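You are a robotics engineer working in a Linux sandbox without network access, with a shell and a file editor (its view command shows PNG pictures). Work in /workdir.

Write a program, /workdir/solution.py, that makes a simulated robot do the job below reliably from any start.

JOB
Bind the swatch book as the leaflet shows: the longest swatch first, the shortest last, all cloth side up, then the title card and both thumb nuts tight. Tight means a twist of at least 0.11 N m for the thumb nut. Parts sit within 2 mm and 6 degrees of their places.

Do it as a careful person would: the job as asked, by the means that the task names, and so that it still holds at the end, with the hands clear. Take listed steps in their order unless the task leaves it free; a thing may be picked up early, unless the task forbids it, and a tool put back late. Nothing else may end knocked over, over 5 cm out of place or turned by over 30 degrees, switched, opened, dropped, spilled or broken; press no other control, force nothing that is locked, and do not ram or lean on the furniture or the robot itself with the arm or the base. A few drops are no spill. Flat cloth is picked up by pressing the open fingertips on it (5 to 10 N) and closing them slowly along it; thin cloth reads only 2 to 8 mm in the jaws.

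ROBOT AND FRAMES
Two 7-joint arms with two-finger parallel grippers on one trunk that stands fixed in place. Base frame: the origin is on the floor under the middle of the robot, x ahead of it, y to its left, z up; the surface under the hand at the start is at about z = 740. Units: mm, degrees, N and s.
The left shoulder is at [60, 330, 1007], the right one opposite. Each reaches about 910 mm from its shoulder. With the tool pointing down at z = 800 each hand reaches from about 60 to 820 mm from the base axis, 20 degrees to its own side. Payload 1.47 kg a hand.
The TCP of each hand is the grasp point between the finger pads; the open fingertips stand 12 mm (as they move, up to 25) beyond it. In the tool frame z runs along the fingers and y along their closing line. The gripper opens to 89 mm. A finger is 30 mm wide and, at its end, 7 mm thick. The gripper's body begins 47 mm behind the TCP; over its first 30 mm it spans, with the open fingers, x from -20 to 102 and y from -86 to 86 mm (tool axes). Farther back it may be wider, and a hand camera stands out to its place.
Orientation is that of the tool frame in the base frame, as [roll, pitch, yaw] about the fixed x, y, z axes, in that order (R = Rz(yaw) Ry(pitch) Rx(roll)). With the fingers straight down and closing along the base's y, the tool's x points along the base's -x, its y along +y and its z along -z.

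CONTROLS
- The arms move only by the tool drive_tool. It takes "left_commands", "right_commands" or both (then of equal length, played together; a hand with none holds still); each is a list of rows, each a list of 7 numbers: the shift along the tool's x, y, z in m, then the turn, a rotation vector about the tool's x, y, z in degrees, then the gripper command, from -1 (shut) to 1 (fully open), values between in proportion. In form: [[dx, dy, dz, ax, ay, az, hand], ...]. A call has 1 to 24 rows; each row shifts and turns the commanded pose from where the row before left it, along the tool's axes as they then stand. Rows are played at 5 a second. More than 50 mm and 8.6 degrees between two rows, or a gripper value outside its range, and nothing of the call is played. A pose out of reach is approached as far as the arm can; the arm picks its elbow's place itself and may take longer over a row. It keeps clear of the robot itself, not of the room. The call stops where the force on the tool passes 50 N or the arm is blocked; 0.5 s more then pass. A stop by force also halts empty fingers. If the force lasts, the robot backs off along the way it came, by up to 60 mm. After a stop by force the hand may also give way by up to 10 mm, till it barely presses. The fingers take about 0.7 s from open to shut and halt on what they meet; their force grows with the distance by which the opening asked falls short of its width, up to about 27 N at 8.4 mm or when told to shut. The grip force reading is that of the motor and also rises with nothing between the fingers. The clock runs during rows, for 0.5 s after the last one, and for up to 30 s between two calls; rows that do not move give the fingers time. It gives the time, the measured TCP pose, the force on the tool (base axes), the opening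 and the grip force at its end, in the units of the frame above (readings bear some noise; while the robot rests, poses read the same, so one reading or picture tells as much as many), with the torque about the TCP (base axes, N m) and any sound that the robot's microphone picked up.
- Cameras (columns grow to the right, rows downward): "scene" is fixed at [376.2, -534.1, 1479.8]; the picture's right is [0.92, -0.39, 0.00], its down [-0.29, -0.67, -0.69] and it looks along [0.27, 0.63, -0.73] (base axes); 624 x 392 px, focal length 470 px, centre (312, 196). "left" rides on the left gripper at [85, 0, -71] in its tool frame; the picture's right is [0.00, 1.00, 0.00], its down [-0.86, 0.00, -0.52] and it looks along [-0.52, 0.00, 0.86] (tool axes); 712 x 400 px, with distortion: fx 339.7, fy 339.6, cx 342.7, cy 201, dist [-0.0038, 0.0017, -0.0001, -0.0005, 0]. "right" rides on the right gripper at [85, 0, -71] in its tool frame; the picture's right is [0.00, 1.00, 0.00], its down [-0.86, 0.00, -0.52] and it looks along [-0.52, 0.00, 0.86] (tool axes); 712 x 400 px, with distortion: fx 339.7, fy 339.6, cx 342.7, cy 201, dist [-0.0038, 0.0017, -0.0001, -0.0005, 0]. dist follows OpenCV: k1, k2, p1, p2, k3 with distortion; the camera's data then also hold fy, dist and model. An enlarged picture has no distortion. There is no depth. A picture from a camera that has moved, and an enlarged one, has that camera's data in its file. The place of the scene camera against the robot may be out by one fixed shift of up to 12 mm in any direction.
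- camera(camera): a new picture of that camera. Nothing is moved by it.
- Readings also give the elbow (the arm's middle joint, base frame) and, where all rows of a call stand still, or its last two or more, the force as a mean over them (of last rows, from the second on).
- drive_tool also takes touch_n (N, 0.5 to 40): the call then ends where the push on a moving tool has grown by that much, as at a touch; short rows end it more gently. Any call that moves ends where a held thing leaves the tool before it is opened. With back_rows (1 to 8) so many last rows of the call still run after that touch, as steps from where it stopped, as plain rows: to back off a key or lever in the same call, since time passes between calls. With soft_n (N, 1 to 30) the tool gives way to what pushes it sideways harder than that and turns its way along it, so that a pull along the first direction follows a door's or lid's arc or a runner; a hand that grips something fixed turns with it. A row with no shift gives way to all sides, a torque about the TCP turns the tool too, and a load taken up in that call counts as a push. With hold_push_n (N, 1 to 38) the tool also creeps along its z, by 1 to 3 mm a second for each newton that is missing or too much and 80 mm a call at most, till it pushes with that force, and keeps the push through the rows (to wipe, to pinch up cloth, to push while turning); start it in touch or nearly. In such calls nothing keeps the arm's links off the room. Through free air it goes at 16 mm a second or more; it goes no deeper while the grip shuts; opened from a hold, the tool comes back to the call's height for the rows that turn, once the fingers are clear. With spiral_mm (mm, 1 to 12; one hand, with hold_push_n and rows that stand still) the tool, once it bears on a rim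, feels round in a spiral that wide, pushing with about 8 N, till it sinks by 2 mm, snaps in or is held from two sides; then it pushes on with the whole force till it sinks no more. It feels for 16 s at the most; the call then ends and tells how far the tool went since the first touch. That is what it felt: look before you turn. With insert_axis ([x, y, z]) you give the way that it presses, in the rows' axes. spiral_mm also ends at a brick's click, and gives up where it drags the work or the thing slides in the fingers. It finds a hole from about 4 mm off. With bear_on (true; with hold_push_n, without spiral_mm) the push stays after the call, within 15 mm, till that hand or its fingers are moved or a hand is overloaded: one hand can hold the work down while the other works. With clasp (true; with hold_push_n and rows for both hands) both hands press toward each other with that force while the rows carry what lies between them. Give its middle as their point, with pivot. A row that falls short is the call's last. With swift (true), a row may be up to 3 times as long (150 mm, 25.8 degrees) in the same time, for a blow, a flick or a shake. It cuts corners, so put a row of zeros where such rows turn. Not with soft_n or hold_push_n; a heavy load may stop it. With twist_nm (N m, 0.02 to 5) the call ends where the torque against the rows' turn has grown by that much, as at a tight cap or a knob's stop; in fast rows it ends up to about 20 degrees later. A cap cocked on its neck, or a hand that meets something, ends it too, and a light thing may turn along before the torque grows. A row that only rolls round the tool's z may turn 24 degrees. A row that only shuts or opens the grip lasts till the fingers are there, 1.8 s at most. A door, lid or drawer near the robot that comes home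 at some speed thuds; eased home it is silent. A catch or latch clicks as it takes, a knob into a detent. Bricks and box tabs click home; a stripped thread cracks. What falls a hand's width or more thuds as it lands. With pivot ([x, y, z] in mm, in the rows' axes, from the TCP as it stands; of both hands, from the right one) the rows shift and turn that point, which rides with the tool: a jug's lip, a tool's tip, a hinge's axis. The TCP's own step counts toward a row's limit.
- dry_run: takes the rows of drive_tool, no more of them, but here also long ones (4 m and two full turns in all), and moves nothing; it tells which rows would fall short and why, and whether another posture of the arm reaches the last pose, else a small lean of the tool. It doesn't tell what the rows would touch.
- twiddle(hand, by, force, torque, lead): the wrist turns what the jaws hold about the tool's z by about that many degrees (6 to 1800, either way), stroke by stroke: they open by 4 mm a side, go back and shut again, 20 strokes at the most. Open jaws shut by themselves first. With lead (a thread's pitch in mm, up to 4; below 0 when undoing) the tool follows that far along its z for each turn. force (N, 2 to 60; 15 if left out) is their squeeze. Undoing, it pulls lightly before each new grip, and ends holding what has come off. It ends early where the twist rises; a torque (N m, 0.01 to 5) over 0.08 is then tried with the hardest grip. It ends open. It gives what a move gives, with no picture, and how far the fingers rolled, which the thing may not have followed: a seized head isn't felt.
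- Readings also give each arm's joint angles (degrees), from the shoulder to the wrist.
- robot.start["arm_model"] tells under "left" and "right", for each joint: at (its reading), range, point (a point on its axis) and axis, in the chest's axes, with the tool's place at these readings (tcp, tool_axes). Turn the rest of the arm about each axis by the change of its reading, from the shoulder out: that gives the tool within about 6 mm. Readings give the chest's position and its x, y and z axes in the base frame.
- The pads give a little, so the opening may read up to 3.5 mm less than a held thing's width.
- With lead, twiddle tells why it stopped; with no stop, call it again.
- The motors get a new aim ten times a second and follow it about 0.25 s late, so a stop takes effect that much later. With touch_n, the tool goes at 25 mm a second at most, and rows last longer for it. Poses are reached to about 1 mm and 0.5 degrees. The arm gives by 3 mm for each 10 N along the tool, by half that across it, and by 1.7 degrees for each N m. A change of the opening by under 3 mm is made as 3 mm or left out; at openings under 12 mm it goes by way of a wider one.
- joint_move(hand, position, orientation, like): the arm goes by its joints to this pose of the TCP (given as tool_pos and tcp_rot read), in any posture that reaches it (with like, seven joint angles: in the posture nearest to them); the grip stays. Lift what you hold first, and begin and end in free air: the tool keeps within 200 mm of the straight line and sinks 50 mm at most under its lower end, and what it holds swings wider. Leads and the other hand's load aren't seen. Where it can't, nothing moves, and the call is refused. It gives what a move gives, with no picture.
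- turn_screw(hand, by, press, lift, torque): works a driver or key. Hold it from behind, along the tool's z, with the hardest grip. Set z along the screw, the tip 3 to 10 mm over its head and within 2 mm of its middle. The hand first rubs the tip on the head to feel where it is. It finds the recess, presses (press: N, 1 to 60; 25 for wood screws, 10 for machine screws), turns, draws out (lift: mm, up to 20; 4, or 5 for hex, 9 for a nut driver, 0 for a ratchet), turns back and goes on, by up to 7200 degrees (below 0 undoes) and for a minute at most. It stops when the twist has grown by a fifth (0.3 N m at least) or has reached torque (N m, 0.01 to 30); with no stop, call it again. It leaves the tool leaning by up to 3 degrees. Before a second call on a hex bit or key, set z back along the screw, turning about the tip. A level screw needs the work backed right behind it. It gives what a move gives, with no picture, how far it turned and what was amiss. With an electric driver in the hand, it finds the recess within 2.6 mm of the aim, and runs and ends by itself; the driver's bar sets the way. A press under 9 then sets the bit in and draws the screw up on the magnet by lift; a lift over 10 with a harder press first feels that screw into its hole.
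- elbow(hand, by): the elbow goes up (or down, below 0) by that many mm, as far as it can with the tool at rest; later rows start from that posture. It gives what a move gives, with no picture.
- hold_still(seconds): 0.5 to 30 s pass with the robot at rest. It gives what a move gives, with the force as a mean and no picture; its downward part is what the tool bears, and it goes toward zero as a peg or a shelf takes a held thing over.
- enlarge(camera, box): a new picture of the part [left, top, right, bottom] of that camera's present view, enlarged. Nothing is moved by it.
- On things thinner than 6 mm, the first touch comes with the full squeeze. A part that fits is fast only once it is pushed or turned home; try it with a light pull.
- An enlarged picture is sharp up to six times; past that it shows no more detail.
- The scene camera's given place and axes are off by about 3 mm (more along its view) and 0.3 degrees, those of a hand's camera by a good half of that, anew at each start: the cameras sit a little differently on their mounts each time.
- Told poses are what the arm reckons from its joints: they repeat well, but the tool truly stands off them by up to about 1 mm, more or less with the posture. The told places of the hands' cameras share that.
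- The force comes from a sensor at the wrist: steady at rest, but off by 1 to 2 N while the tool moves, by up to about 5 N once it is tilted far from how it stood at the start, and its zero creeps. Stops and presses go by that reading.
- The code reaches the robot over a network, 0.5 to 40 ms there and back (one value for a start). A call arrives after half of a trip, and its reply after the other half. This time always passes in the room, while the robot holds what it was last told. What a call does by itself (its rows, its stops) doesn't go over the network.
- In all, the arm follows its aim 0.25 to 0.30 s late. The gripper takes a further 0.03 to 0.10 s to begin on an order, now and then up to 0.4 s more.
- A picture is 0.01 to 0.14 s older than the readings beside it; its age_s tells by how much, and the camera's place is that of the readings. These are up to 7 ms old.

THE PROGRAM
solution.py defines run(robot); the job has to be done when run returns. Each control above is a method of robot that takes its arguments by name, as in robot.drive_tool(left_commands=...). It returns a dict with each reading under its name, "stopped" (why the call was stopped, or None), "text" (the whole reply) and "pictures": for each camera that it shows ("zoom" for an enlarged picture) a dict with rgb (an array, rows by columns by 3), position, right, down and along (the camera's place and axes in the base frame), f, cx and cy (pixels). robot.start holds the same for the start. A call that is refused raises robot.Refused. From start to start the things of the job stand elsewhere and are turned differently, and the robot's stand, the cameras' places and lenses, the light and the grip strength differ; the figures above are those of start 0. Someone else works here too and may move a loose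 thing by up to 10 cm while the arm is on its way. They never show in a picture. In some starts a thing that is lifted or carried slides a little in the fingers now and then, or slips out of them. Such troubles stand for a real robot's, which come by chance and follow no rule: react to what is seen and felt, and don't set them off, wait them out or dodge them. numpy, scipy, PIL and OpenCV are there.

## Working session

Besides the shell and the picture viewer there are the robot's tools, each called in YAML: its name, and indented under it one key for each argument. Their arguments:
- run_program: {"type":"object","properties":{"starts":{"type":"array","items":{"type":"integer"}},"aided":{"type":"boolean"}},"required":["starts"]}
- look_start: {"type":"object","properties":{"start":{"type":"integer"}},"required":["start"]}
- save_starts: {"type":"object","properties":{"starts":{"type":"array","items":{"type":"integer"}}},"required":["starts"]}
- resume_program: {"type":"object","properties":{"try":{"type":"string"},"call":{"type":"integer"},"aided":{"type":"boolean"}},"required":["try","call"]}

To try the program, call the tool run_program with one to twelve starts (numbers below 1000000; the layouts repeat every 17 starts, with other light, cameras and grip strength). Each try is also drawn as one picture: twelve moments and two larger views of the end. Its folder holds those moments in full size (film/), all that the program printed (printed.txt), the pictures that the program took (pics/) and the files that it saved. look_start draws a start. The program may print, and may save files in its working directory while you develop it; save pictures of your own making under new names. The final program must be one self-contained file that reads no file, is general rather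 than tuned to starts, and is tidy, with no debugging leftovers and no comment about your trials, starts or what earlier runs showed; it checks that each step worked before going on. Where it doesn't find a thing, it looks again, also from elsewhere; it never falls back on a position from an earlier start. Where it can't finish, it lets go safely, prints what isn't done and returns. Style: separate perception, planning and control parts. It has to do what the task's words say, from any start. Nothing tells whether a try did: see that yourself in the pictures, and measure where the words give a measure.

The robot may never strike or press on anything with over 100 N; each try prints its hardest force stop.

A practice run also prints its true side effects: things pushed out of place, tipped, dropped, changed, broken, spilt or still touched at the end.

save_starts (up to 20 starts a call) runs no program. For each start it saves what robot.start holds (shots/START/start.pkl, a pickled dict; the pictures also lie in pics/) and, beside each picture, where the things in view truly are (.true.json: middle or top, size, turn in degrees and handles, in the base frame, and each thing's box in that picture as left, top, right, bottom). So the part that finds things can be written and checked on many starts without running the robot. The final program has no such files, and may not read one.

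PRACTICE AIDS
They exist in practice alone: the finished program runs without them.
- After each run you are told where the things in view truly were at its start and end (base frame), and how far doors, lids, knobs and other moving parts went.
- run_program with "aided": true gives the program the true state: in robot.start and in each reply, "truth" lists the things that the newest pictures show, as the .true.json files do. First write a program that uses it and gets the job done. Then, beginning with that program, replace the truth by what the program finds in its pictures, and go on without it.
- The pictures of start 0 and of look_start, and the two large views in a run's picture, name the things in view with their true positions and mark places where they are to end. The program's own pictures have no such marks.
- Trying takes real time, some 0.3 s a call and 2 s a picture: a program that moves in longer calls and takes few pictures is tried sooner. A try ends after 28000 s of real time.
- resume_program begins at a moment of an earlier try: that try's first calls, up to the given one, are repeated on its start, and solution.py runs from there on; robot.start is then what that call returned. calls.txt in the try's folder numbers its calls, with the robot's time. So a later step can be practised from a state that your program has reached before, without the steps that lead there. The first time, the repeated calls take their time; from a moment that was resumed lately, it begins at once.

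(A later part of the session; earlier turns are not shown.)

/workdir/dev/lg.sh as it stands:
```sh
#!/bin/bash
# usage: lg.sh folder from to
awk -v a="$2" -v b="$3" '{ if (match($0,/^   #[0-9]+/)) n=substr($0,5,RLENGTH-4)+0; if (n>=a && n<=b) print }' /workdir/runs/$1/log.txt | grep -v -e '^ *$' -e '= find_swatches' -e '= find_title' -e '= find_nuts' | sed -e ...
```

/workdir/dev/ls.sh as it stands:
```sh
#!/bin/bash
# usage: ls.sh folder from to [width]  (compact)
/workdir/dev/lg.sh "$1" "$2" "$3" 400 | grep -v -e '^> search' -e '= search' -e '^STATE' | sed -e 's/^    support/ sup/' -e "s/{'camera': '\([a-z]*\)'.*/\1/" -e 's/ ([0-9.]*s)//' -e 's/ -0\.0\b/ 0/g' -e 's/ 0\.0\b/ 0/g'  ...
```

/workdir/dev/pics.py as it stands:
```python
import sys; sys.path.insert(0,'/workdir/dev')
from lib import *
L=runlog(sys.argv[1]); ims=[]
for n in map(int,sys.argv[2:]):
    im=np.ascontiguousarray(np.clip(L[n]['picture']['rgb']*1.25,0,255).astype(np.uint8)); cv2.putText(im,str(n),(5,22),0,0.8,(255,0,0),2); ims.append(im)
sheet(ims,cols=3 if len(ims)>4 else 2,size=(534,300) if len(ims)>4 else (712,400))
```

View /workdir/pics/m.png

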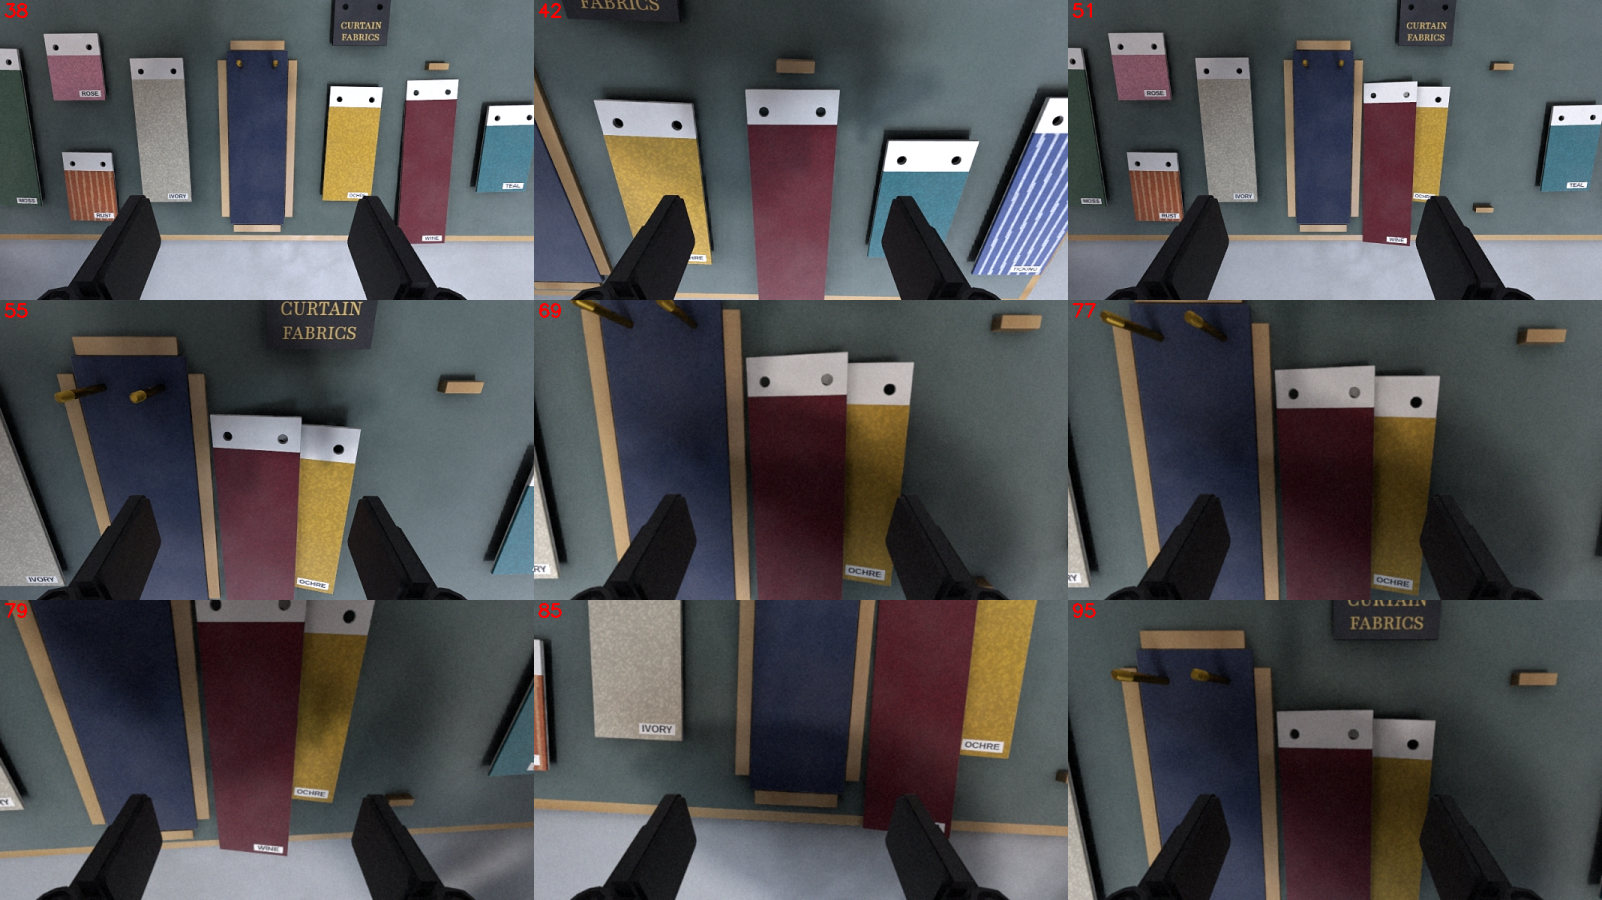

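```bash
cd /workdir && cat > dev/lq.sh <<'E'
#!/bin/bash
# very compact log: folder from to
/workdir/dev/ls.sh "$1" "$2" "$3" 400 | grep -v -e '^> recover' -e '^> let_go' -e 'find_book' -e '^   #[0-9]* [a-z]* [0-9]* t.*w 88' -e '^> confirm' -e '= take_or_shift' -e '^> thread' -e '^FORCED' -e '^ *$' | sed -e 's/^> take_or_shift \([A-Za-z]*([0-9]*\).*/> take \1/' -e 's/^> pick_up [A-Za-z]*([0-9]* *<[^>]*>)/> pick/' -e 's/ t[0-9]*\.[0-9] / /' -e 's/^   #/#/' -e 's/(left hand): the force.*//' -e 's/(right hand): the force.*//' -e "s/{'touch_n': \([0-9]*\).0}/feel\1/" -e 's/ left / L /' -e 's/ right / R /' -e 's/= locate <[^>]*>/= loc/' -e 's/\.\([0-9]\)[0-9]\([ |]\)/.\1\2/g' -e 's/, / /g' | awk '/^#[0-9]+ (camera|enlarge)/{printf "%s pic ",$1; next}{print}' | cut -c1-${4:-150}
E
chmod +x dev/lq.sh; dev/lq.sh 021_start2 33 58;  grep -A2 "touch_n': 3" runs/021_start*/log.txt | grep '#[0-9] .*touch_n' | cut -c1-170; python dev/pics.py 021_start2 37 41 46 54 56 60
```

```text
#33 L 2 [600.8 134.7 817.8] [180.0 -12.0 0] F [-0.2 0.2 0.1] w 0  
Trying again: DROP 198.
#34 L 2 [600.8 134.7 817.8] [180.0 -12.0 0] F [-0.2 0.2 0.1] w 72.0  
#35 L 2 [600.5 134.8 858.0] [180.0 -12.0 0] F [0.1 0 0.2] w 72.0  
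#37 pic   = loc 5 -> None sup 0.60
  = loc 5 -> None sup 0.48
  = loc 2 -> <665.5 134.9 790.0|-0.0 0 0.2> sup 0.65
> bind Card(198 <636.5 134.7 802.6|-0.0 0 0>)
#39 pic > take Card(198
#41 pic   = loc 9 -> <638.0 105.4 755.6|0.5 -0.3 2.1> sup 1.00
> pick Grip(left tool<605.1 104.2 775.3|180.0 -6.0 2.1> d4.5 o72 c4.9 goal<648.8 134.7 790.5|0.0 0 0.2>)
#42 L 3 [605.4 104.6 782.3] [179.9 -6.2 2.5] F [0.1 -0.1 0.6] w 72.0  
#43 L feel6 [604.8 103.0 772.0] [-179.9 -6.2 2.0] F [-1.4 0.1 4.7] w 72.4  
#44 L 2 [607.2 104.9 775.7] [-179.4 -6.1 2.0] F [-1.3 2.8 9.7] w 58.4  
#45 L 5 [600.5 134.2 815.7] [179.6 -6.0 0.1] F [0.0 0.1 0.1] w 58.4  
#46 L 2 [601.8 134.3 822.8] [179.6 -5.9 0.1] F [0.0 0 0.1] w 58.4  
#47 pic   = loc 8 -> <634.7 134.9 805.1|0.5 -1.9 0.6> sup 0.86
  = loc 5 -> <664.3 134.2 790.5|-0.0 0 0.2> sup 1.00
#48 L 2 [632.3 134.3 821.2] [179.4 -4.0 -0.4] F [-0.3 0.3 0] w 58.4  
#49 L 2 [631.8 133.6 816.0] [179.0 -3.7 0.1] F [0.1 0.1 0.4] w 58.4  
#50 L feel12 [634.5 141.5 810.8] [179.6 -4.1 0.6] F [-0.2 5.9 2.9] w 3.2 STOP row 4 (left hand): the held thing left the tool
Trying again: the 198 mm swatch slipped out of the jaws.
#51 L 2 [634.7 141.4 810.5] [179.7 -3.9 0.7] F [-0.4 0.2 0.5] w 71.6  
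#52 L 2 [633.0 136.7 849.7] [179.1 -4.1 0] F [-0.3 0.1 0.1] w 71.6  
#53 L 2 [635.2 140.9 850.9] [179.5 -3.7 0.5] F [-0.2 -0.1 0.3] w 71.6  
#55 pic   = loc 5 -> <666.0 121.3 790.3|0.0 -0.1 -0.1> sup 1.00
#57 pic   = loc 9 -> <664.9 120.3 790.3|-0.0 0 0> sup 1.00
> bind Card(198 <668.6 129.4 791.9|0.5 -0.1 0.9>)Traceback (most recent call last):
  File "/workdir/dev/pics.py", line 5, in <module>
    im=np.ascontiguousarray(np.clip(L[n]['picture']['rgb']*1.25,0,255).astype(np.uint8)); cv2.putText(im,str(n),(5,22),0,0.8,(255,0,0),2); ims.append(im)
                                    ~^^^
KeyError: 46
```

View /workdir/pics/m.png

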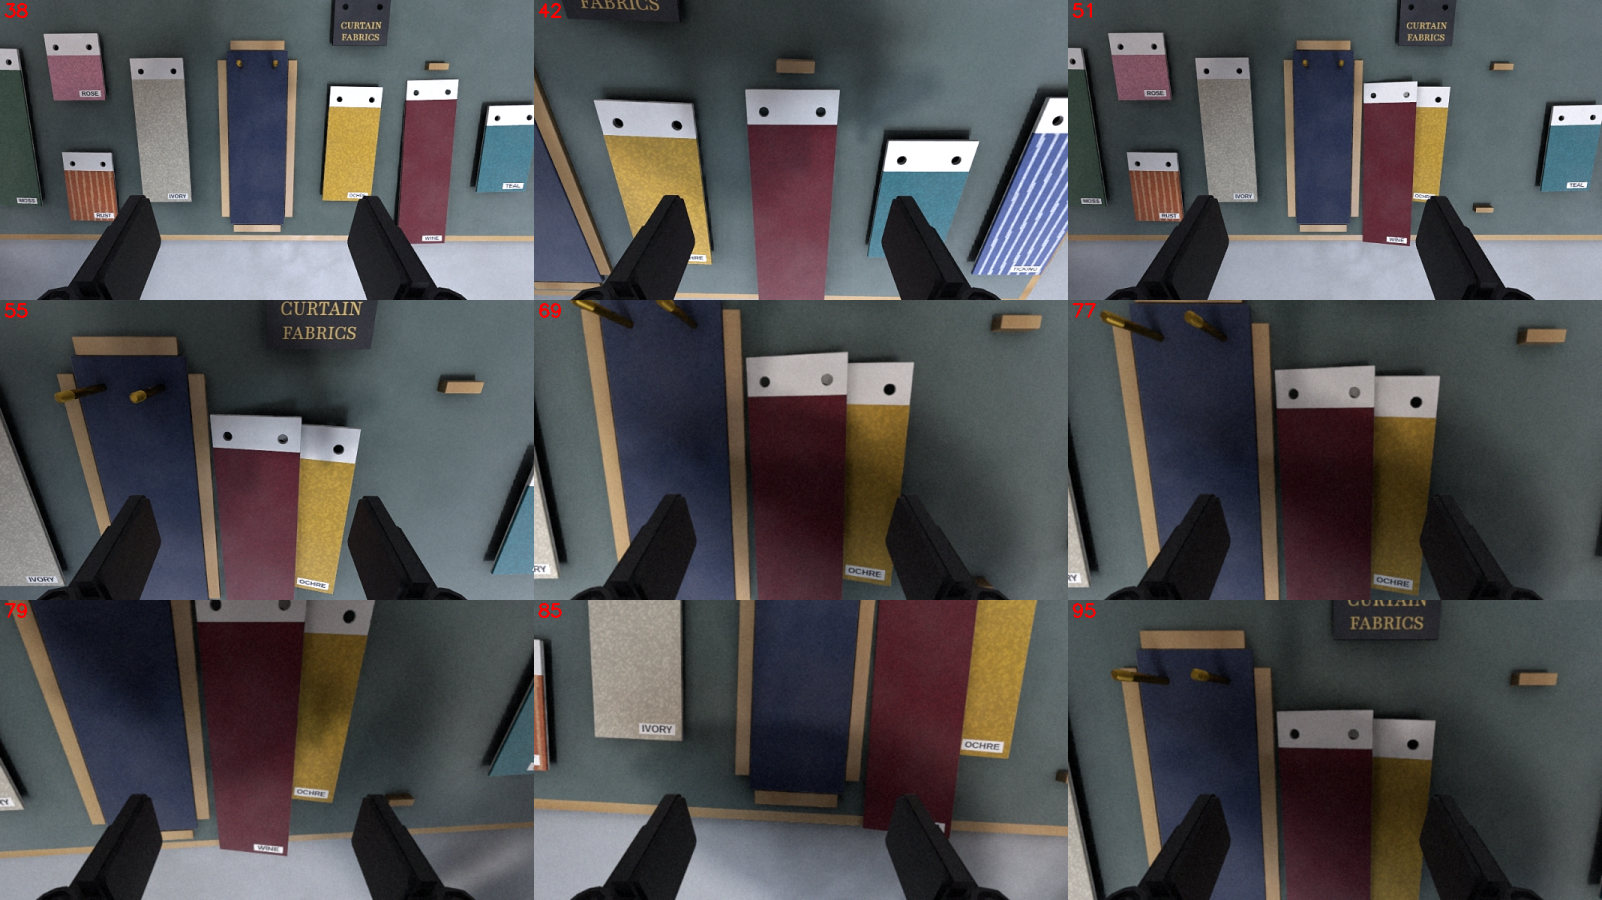

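```bash
cd /workdir && sed -i 's/^for n in map(int,sys.argv\[2:\]):/for n in [min(L,key=lambda k:abs(k-int(a))) for a in sys.argv[2:]]:/' dev/pics.py && python dev/pics.py 021_start2 41 47 55 57; grep -h -m1 "touch_n': 3" runs/021_start*/log.txt | cut -c1-150
```

```text
   #10 drive_tool left {'touch_n': 3.0} t18.6 [614.8, 183.3, 773.4] [179.8, -10.1, 0.2] F [0.1, 0.2, 0.1] w 69.9 q6 [26.6, 21.6] stopped in row 12 (le
   #10 drive_tool left {'touch_n': 3.0} t20.5 [615.5, 134.2, 773.7] [-180.0, -9.9, 0.1] F [-0.2, 0.0, 0.6] w 70.0 q6 [29.1, 17.5] stopped in row 10 (l
   #10 drive_tool left {'touch_n': 3.0} t20.6 [615.9, 283.6, 774.2] [180.0, -9.9, 0.3] F [0.2, 0.1, 0.1] w 70.0 q6 [26.4, -8.9] stopped in row 11 (lef
   #10 drive_tool left {'touch_n': 3.0} t20.2 [614.7, 84.7, 773.9] [-179.9, -9.8, 0.1] F [-0.2, 0.1, 0.7] w 69.9 q6 [31.8, 27.5] stopped in row 12 (le
```

View /workdir/pics/m.png

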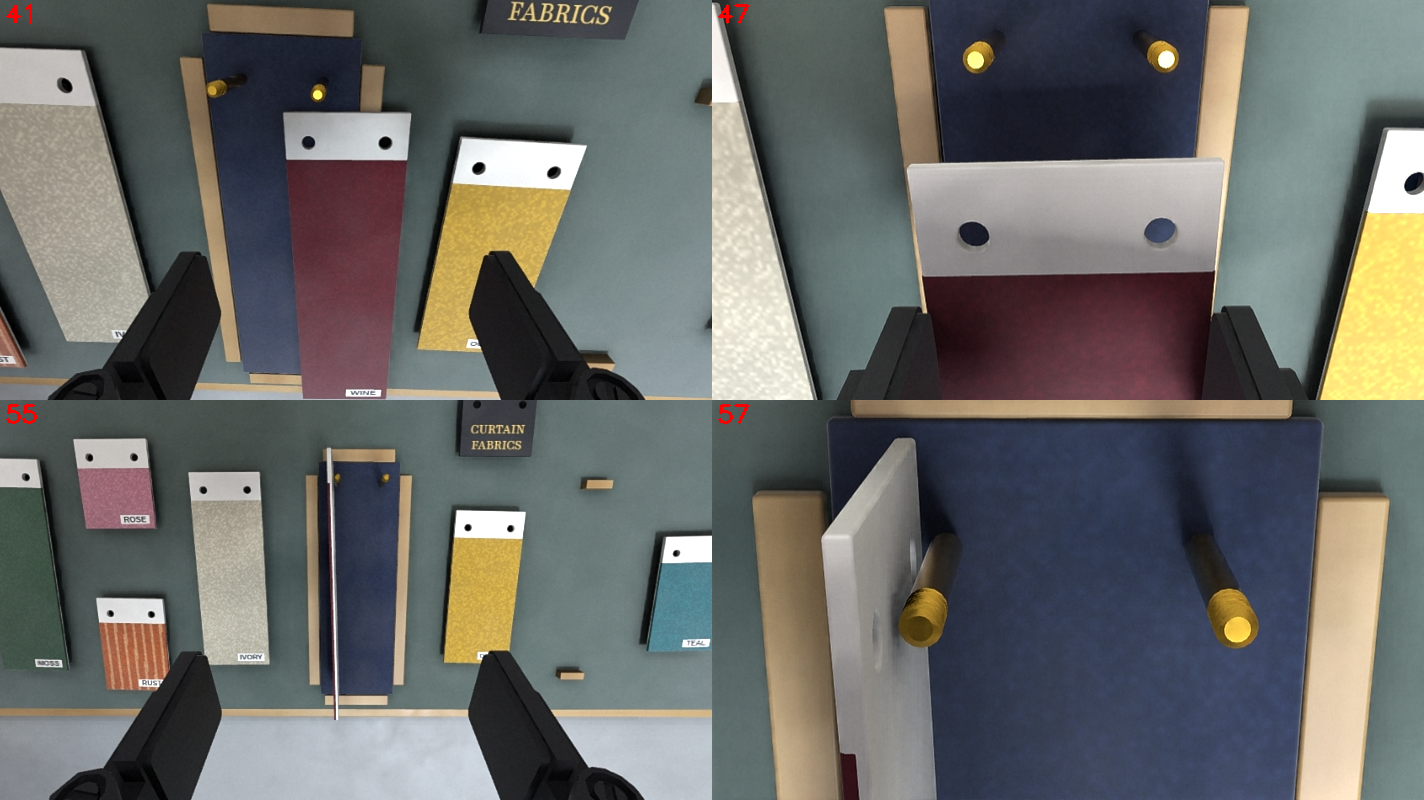

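```bash
cd /workdir && wc -l src/*.py && cat src/a_head.py src/b_fit.py
```

```text
  161 src/a_head.py
  198 src/b_fit.py
  158 src/c_models.py
  161 src/d_find.py
  187 src/e_scene.py
  271 src/f_plan.py
  121 src/g_control.py
  493 src/h_job.py
 1750 total
"""Binds the swatch book: swatches from the longest to the shortest, the title card, two thumb nuts.

Parts of this file:
  dimensions   of the parts and of the gripper
  perception   finds cards, posts, nuts and the leaflet in the hand cameras' pictures
  planning     chooses the hand, the grip and the places to look from and to put things down
  control      moves the arms
  the job      the steps, each with its check and its remedy

Lengths are in mm and angles in degrees. A pose is a 4 x 4 matrix in the base frame.
"""
from contextlib import suppress
from dataclasses import dataclass, replace
from functools import lru_cache
from itertools import combinations, pairwise, product

import cv2
import numpy as np
from scipy import ndimage
from scipy.spatial.transform import Rotation

# ======================================================================================
# Dimensions
# ======================================================================================

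# A card's frame lies on its top face midway between the holes: x to the header's end, z up.
SWATCH_LENGTHS = (198, 182, 166, 150, 134, 118, 102, 86, 70)
CARD_WIDTH, CARD_THICKNESS = 58.0, 3.0
HEADER_END, CLOTH_START, CLOTH_THICKNESS = 14.0, -8.3, 0.4
HOLE_PLACES, HOLE_RADIUS = (-18.0, 18.0), 3.1
TITLE_LENGTH, TITLE_LINES = 52, ((-21.3, -15.0), (-33.0, -26.7))
BLOCK_SIZE = (8.0, 22.0, 8.0)                  # a card waits on two blocks, HEADER_END from its ends

# The book's frame lies midway between the tips of the posts, turned like the cards on them.
# Rectangles are (lowest x, lowest y, highest x, highest y); profiles are (radius, height).
POST_HEIGHT, POST_PROFILE = 38.0, ((1.5, 0.0), (2.55, -1.2), (2.55, -9.0))
BACK, BACK_THICKNESS = (-191.0, -34.0, 17.0, 34.0), 3.5
RAILS = ((-181, 34.5, 7, 44.5), (-181, -44.5, 7, -34.5), (17.5, -30, 27.5, 30), (-201.5, -30, -191.5, 30))
RAIL_HEIGHT = 5.0
RAIL_TOP = RAIL_HEIGHT - BACK_THICKNESS - POST_HEIGHT
BESIDE_RAILS = ((-195, 46, 30, 58), (-195, -58, 30, -46), (29, -46, 40, 46), (10, 33, 29, 46), (10, -46, 29, -33))
BOARD, BOARD_THICKNESS = (-216.0, -430.0, 104.0, 430.0), 9.0

# The leaflet's frame lies at the middle of its foot: x up its face, z out of it.
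LEAFLET_WIDTH, LEAFLET_LENGTH, LEAFLET_SLOPE = 420.0, 297.0, 63.0

# A nut's frame lies in its middle, z along its bore.
NUT_RADIUS, NUT_HEIGHT, NUT_FACE, NUT_MOUTH = 8.5, 14.0, 7.5, 3.5
THREAD_PITCH = 0.8
NUT_PROFILE = ((NUT_FACE, 7.0), (NUT_RADIUS, 6.0), (NUT_RADIUS, -6.0), (NUT_FACE, -7.0))

TABLE_ABOUT = 740.0
HANDS = ("left", "right")
OPEN = 88.9
FINGER_HALF_WIDTH = 15.0
CAMERA_PLACE, CAMERA_SIGHT = np.array([85.0, 0.0, -70.5]), np.array([-0.44, 0.0, 0.9])     # in the tool frame
UP = np.array([0.0, 0.0, 1.0])


def tip_reach(opening):
    """How far the fingertips stand beyond the TCP; the fingers swing on 55 mm links."""
    return np.sqrt(55.0 ** 2 - (opening / 2 - 9.0) ** 2) - 29.85


def finger_boxes(opening):
    """The fingers as boxes (low corner, high corner) in the tool frame."""
    inner, tip, half = opening / 2, tip_reach(opening), FINGER_HALF_WIDTH
    one = [((-half, inner, tip - 15), (half, inner + 7.7, tip)),
           ((-half, inner, tip - 36), (half, inner + 10, tip - 15)),
           ((-half, inner, tip - 62), (half, inner + 24, tip - 36)),
           ((-20, 0, -77), (20, inner + 42, -47))]
    return np.array(one + [((lo[0], -hi[1], lo[2]), (hi[0], -lo[1], hi[2])) for lo, hi in one], float)


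BODY_BOXES = np.array([((-38, -52, -160), (38, 52, -77)), ((60, -20, -110), (108, 20, -47))], float)


# ======================================================================================
# Poses
# ======================================================================================

def unit(v):
    return v / (np.linalg.norm(v, axis=-1, keepdims=True) + 1e-12)


def shift(x=0.0, y=0.0, z=0.0):
    pose = np.eye(4)
    pose[:3, 3] = x, y, z
    return pose


def turn(x=0.0, y=0.0, z=0.0):
    """A turn given as a rotation vector."""
    pose = np.eye(4)
    pose[:3, :3] = Rotation.from_rotvec([x, y, z], degrees=True).as_matrix()
    return pose


def level_pose(point, heading=0.0):
    return shift(*point) @ turn(z=heading)


def inverse(pose):
    return np.linalg.inv(pose)


def carry(pose, points):
    """Points given in the pose's own axes, in the axes that the pose is given in."""
    return np.asarray(points, float) @ pose[:3, :3].T + pose[:3, 3]


def raised(pose, height):
    return shift(z=height) @ pose


def heading_of(direction):
    return np.degrees(np.arctan2(direction[1], direction[0]))


def angle_between(a, b):
    return np.degrees(np.arccos(np.clip(unit(a) @ unit(b), -1, 1)))


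def rotation_vector(pose):
    return Rotation.from_matrix(pose[:3, :3]).as_rotvec(degrees=True)


def swing(a, b):
    """The shortest turn that takes direction a to direction b."""
    return turn(*unit(np.cross(a, b)) * angle_between(a, b))


def untilted(pose, upward, tolerance):
    """The pose with its z swung onto a direction, if it is within tolerance of it: a slight tilt shows poorly."""
    if angle_between(pose[:3, 2], upward) > tolerance:
        return pose
    return shift(*pose[:3, 3]) @ swing(pose[:3, 2], upward) @ shift(*-pose[:3, 3]) @ pose


def distance(a, b):
    return np.linalg.norm(a[:3, 3] - b[:3, 3])


def corners(low, high):
    return np.array(list(product(*zip(low, high))), float)


def box_of(rectangle, bottom, top):
    return corners((*rectangle[:2], bottom), (*rectangle[2:], top))


def box_points(box, step=4.0):
    """Points all over a box's underside and top."""
    low, high = box.min(0), box.max(0)
    xs, ys = (np.linspace(a, b, int((b - a) / step) + 2) for a, b in zip(low[:2], high[:2]))
    return np.array(list(product(xs, ys, (low[2], high[2]))))


def within(points, rectangle, margin=0.0):
    low, high = np.array(rectangle[:2]) - margin, np.array(rectangle[2:]) + margin
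    return ((points[..., :2] >= low) & (points[..., :2] <= high)).all(-1)
# ======================================================================================
# Perception: pictures and the fitting of edges
# ======================================================================================

class View:
    """A hand camera's picture with its geometry. Channels: red, green, blue, brassiness."""

    def __init__(self, picture, tool, camera_place, opening=None):
        self.tool = tool
        self.eye = carry(tool, camera_place)
        self.axes = np.array([picture["right"], picture["down"], picture["along"]], float)
        self.focal = np.array([picture["f"], picture.get("fy", picture["f"])], float)
        self.centre = np.array([picture["cx"], picture["cy"]], float)
        self.distortion = np.array(picture.get("dist", np.zeros(5)), float)
        rgb = cv2.GaussianBlur(np.asarray(picture["rgb"], np.float32), (0, 0), 0.6)
        red, green, blue = np.moveaxis(rgb, -1, 0)
        self.image = np.dstack([rgb, (np.minimum(red, 1.3 * green) - blue) / (red + blue + 12)])
        self.free = np.zeros(red.shape, np.uint8)
        self.free[2:-2, 2:-2] = 1
        if opening is not None:
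            for low, high in finger_boxes(opening):
                self.paint(self.free, carry(tool, corners(low - 0.5, high + 0.5)), 0)

    def scale(self, point):
        """Pixels per mm at a point."""
        return self.focal[0] / max((point - self.eye) @ self.axes[2], 1.0)

    def project(self, points):
        local = (points - self.eye) @ self.axes.T
        flat = np.clip(local[..., :2] / np.maximum(local[..., 2:], 1.0), -3, 3)
        x, y = flat[..., 0], flat[..., 1]
        k1, k2, p1, p2, k3 = self.distortion
        r2 = x * x + y * y
        radial = 1 + r2 * (k1 + r2 * (k2 + r2 * k3))
        bent = np.stack([x * radial + 2 * p1 * x * y + p2 * (r2 + 2 * x * x),
                         y * radial + p1 * (r2 + 2 * y * y) + 2 * p2 * x * y], -1)
        return bent * self.focal + self.centre

    def at_height(self, point, z):
        """Where the line of sight through a point passes the height z."""
        return self.eye + (point - self.eye) * (z - self.eye[2]) / (point[2] - self.eye[2])

    def paint(self, mask, points, value):
        outline = cv2.convexHull(np.round(self.project(points)).astype(np.int32))
        cv2.fillConvexPoly(mask, outline, value)

    def sample(self, pixels):
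        """The channels at a table of pixels, and which of them the gripper leaves in sight."""
        pixels = np.ascontiguousarray(pixels, np.float32)
        values = cv2.remap(self.image, pixels, None, cv2.INTER_LINEAR, borderMode=cv2.BORDER_REPLICATE)
        return values, cv2.remap(self.free, pixels, None, cv2.INTER_NEAREST) > 0

    def shows(self, points):
        return self.sample(self.project(np.reshape(points, (1, -1, 3))))[1].all()

    def flatten(self, plane, xs, ys):
        """The picture as it lies in a pose's xy plane: rows along xs, columns along ys."""
        grid = np.stack(np.broadcast_arrays(xs[:, None], ys[None, :], 0.0), -1)
        return self.sample(self.project(carry(plane, grid)))

    def patch(self, plane, rectangle):
        """The colours in a rectangle of a pose's xy plane; not numbers where it is out of sight."""
        x0, y0, x1, y1 = rectangle
        image, seen = self.flatten(plane, np.arange(x0, x1), np.arange(y0, y1))
        return image[seen][:, :3] if seen.mean() > 0.8 else np.full((1, 3), np.nan)


@dataclass
class Edge:
    """A run of points on a thing's edge, with the thing on its left as the camera sees it."""
    points: np.ndarray
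    cue: str               # the thing is "lighter", "darker" or more "brass", or just another "colour"
    wall: float = 0.0      # the depth of the side face under the edge, which blurs it where it shows
    weight: float = 1.0


@dataclass
class Fit:
    pose: np.ndarray
    support: float         # the share of the model's edges that the picture bears out


def straight(a, b, z=0.0, step=1.5):
    count = max(4, int(np.hypot(b[0] - a[0], b[1] - a[1]) / step))
    return np.linspace((*a, z), (*b, z), count)


def sides(rectangle, z=0.0, step=1.5, corner=2.0):
    """A rectangle's sides without its corners: at the highest x, the highest y, the lowest x, the lowest y."""
    x0, y0, x1, y1 = rectangle
    return [straight((x1, y0 + corner), (x1, y1 - corner), z, step),
            straight((x1 - corner, y1), (x0 + corner, y1), z, step),
            straight((x0, y1 - corner), (x0, y0 + corner), z, step),
            straight((x0 + corner, y0), (x1 - corner, y0), z, step)]


def ring(radius, z=0.0, y=0.0, count=24):
    angles = np.arange(count) * 2 * np.pi / count
    return np.stack([radius * np.cos(angles), y + radius * np.sin(angles), np.full(count, z)], -1)


def silhouette(view, pose, profile, y=0.0, count=48):
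    """The outline of a convex turned part, as points on it, from its lowest point on."""
    points = np.vstack([ring(radius, z, y, 48) for radius, z in profile])
    pixels = view.project(carry(pose, points))
    order = cv2.convexHull(pixels.astype(np.float32), clockwise=True, returnPoints=False)[:, 0]
    order = np.roll(order, -np.argmin(points[order, 2]))
    order = np.append(order, order[0])
    length = np.append(0, np.cumsum(np.linalg.norm(np.diff(pixels[order], axis=0), axis=1)))
    stations = np.linspace(0, length[-1], count, endpoint=False)
    return np.stack([np.interp(stations, length, points[order, axis]) for axis in range(3)], -1)


def contrast(inside, outside, level, cue):
    """How strongly the channels change from inside to outside in the way that the cue says."""
    change = inside - outside
    if cue in ("lighter", "darker"):
        return change[..., :3].mean(-1) / (level + 12) * (1 if cue == "lighter" else -1)
    strength = np.linalg.norm(change[..., :3], axis=-1) / np.sqrt(3) / (level + 12)
    return strength * np.clip(change[..., 3] / 0.04, -1, 1) if cue == "brass" else strength


def outward(pixels):
    along = unit(np.gradient(pixels, axis=-2))
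    return np.stack([-along[..., 1], along[..., 0]], -1)


def edge_scores(view, edges, poses, gap=1.5):
    """For each of many poses, how well the picture changes across the edges, gap pixels to either side."""
    poses = np.asarray(poses)
    scores = np.zeros(len(poses))
    for edge in edges:
        pixels = view.project(edge.points @ poses[:, :3, :3].transpose(0, 2, 1) + poses[:, None, :3, 3])
        across = gap * outward(pixels)
        (inside, seen_in), (outside, seen_out) = view.sample(pixels - across), view.sample(pixels + across)
        strength = contrast(inside, outside, (inside + outside)[..., :3].mean(-1) / 2, edge.cue)
        scores += edge.weight * (np.tanh(3 * strength) * (seen_in & seen_out)).sum(1)
    return scores


def slide_to_edges(view, edges, pose, span, depths=(0.0,)):
    """Shifts the pose by up to span across the line of sight, to where its edges show best."""
    scale = view.scale(pose[:3, 3])
    steps = np.linspace(-span, span, 2 * int(np.clip(span * scale / 1.5, 2, 14)) + 1)
    axes = np.vstack([view.axes[:2], unit(pose[:3, 3] - view.eye)])
    poses = np.tile(pose, (len(steps) ** 2 * len(depths), 1, 1))
    poses[:, :3, 3] += np.array(list(product(steps, steps, depths))) @ axes
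    return poses[np.argmax(edge_scores(view, edges, poses, max(1.5, (steps[1] - steps[0]) * scale)))]


def trace_edge(view, pose, edge, reach):
    """Seeks the edge across its expected line. For each point: the point, its normal, the pixel found,
    the edge's strength there, the width in which the side face shows, and the edge's weight."""
    pixels = view.project(carry(pose, edge.points))
    normals = outward(pixels)
    steps = np.arange(-reach - 2, reach + 3)
    profiles, seen = view.sample(pixels[:, None] + steps[None, :, None] * normals[:, None])
    profiles = ndimage.uniform_filter1d(profiles, 3, axis=0, mode="nearest")
    level = profiles[..., :3].mean(axis=(1, 2))[:, None]
    strength = contrast(profiles[:, :-2], profiles[:, 2:], level, edge.cue)
    nearness = np.exp(-0.5 * (steps[2:-2] / reach) ** 2)
    peak = np.argmax(strength[:, 1:-1] * nearness, axis=1) + 1
    before, best, after = (strength[np.arange(len(peak)), peak + i] for i in (-1, 0, 1))
    between = 0.5 * (after - before) / np.maximum(2 * best - before - after, 1e-6)
    found = pixels + (steps[peak + 1] + np.clip(between, -1, 1))[:, None] * normals
    foot = view.project(carry(pose, edge.points - edge.wall * UP))
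    face = np.maximum(((foot - pixels) * normals).sum(1), 0)
    return edge.points, normals, found, np.where(seen.all(1), best, np.nan), face, np.full(len(peak), edge.weight)


def fit_edges(view, model, start, loose, reach=2.0):
    """Moves a model from its start pose onto the picture's edges, which are at most reach away.
    loose tells how uncertain the start is, along and about its own axes."""
    pose, loose, scale = start, np.array(loose, float), view.scale(start[:3, 3])
    noise = max(0.35, 0.06 * scale)
    nudges = [shift(*0.1 * axis) for axis in np.eye(3)] + [turn(*0.1 * axis) for axis in np.eye(3)]

    def misses(trial):
        return ((found - view.project(carry(trial, points))) * normals).sum(1)

    for share in (1.0, 0.6, 0.35, 0.2):
        band = int(np.clip(share * reach * scale, 2, 40))
        traces = [trace_edge(view, pose, edge, band) for edge in model(view, pose)]
        points, normals, found, strength, face, weight = (np.concatenate(part) for part in zip(*traces))
        seen, strength = np.isfinite(strength), np.nan_to_num(strength)
        trust = weight * np.clip(strength / 0.08, 0, 1) ** 2 / (1 + (face / (2 * noise)) ** 2)
        for spread in (0.5 * band, 0.25 * band, 0.1 * band):
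            miss = misses(pose)
            slopes = np.stack([(miss - misses(pose @ nudge)) / 0.1 for nudge in nudges], -1)
            weights = trust / (1 + (miss / max(spread, noise)) ** 2) / (3 * noise) ** 2
            drift = inverse(start) @ pose
            drift = np.append(drift[:3, 3], rotation_vector(drift))
            step = np.linalg.solve(slopes.T @ (slopes * weights[:, None]) + np.diag(loose ** -2),
                                   slopes.T @ (miss * weights) - drift / loose ** 2)
            pose = pose @ shift(*step[:3]) @ turn(*step[3:])
    miss = misses(pose)
    borne_out = (strength > 0.03) & (miss > -3 * noise) & (miss < 3 * noise + face)
    return Fit(pose, weight[borne_out].sum() / max(weight[seen].sum(), 0.7 * weight.sum()))
```

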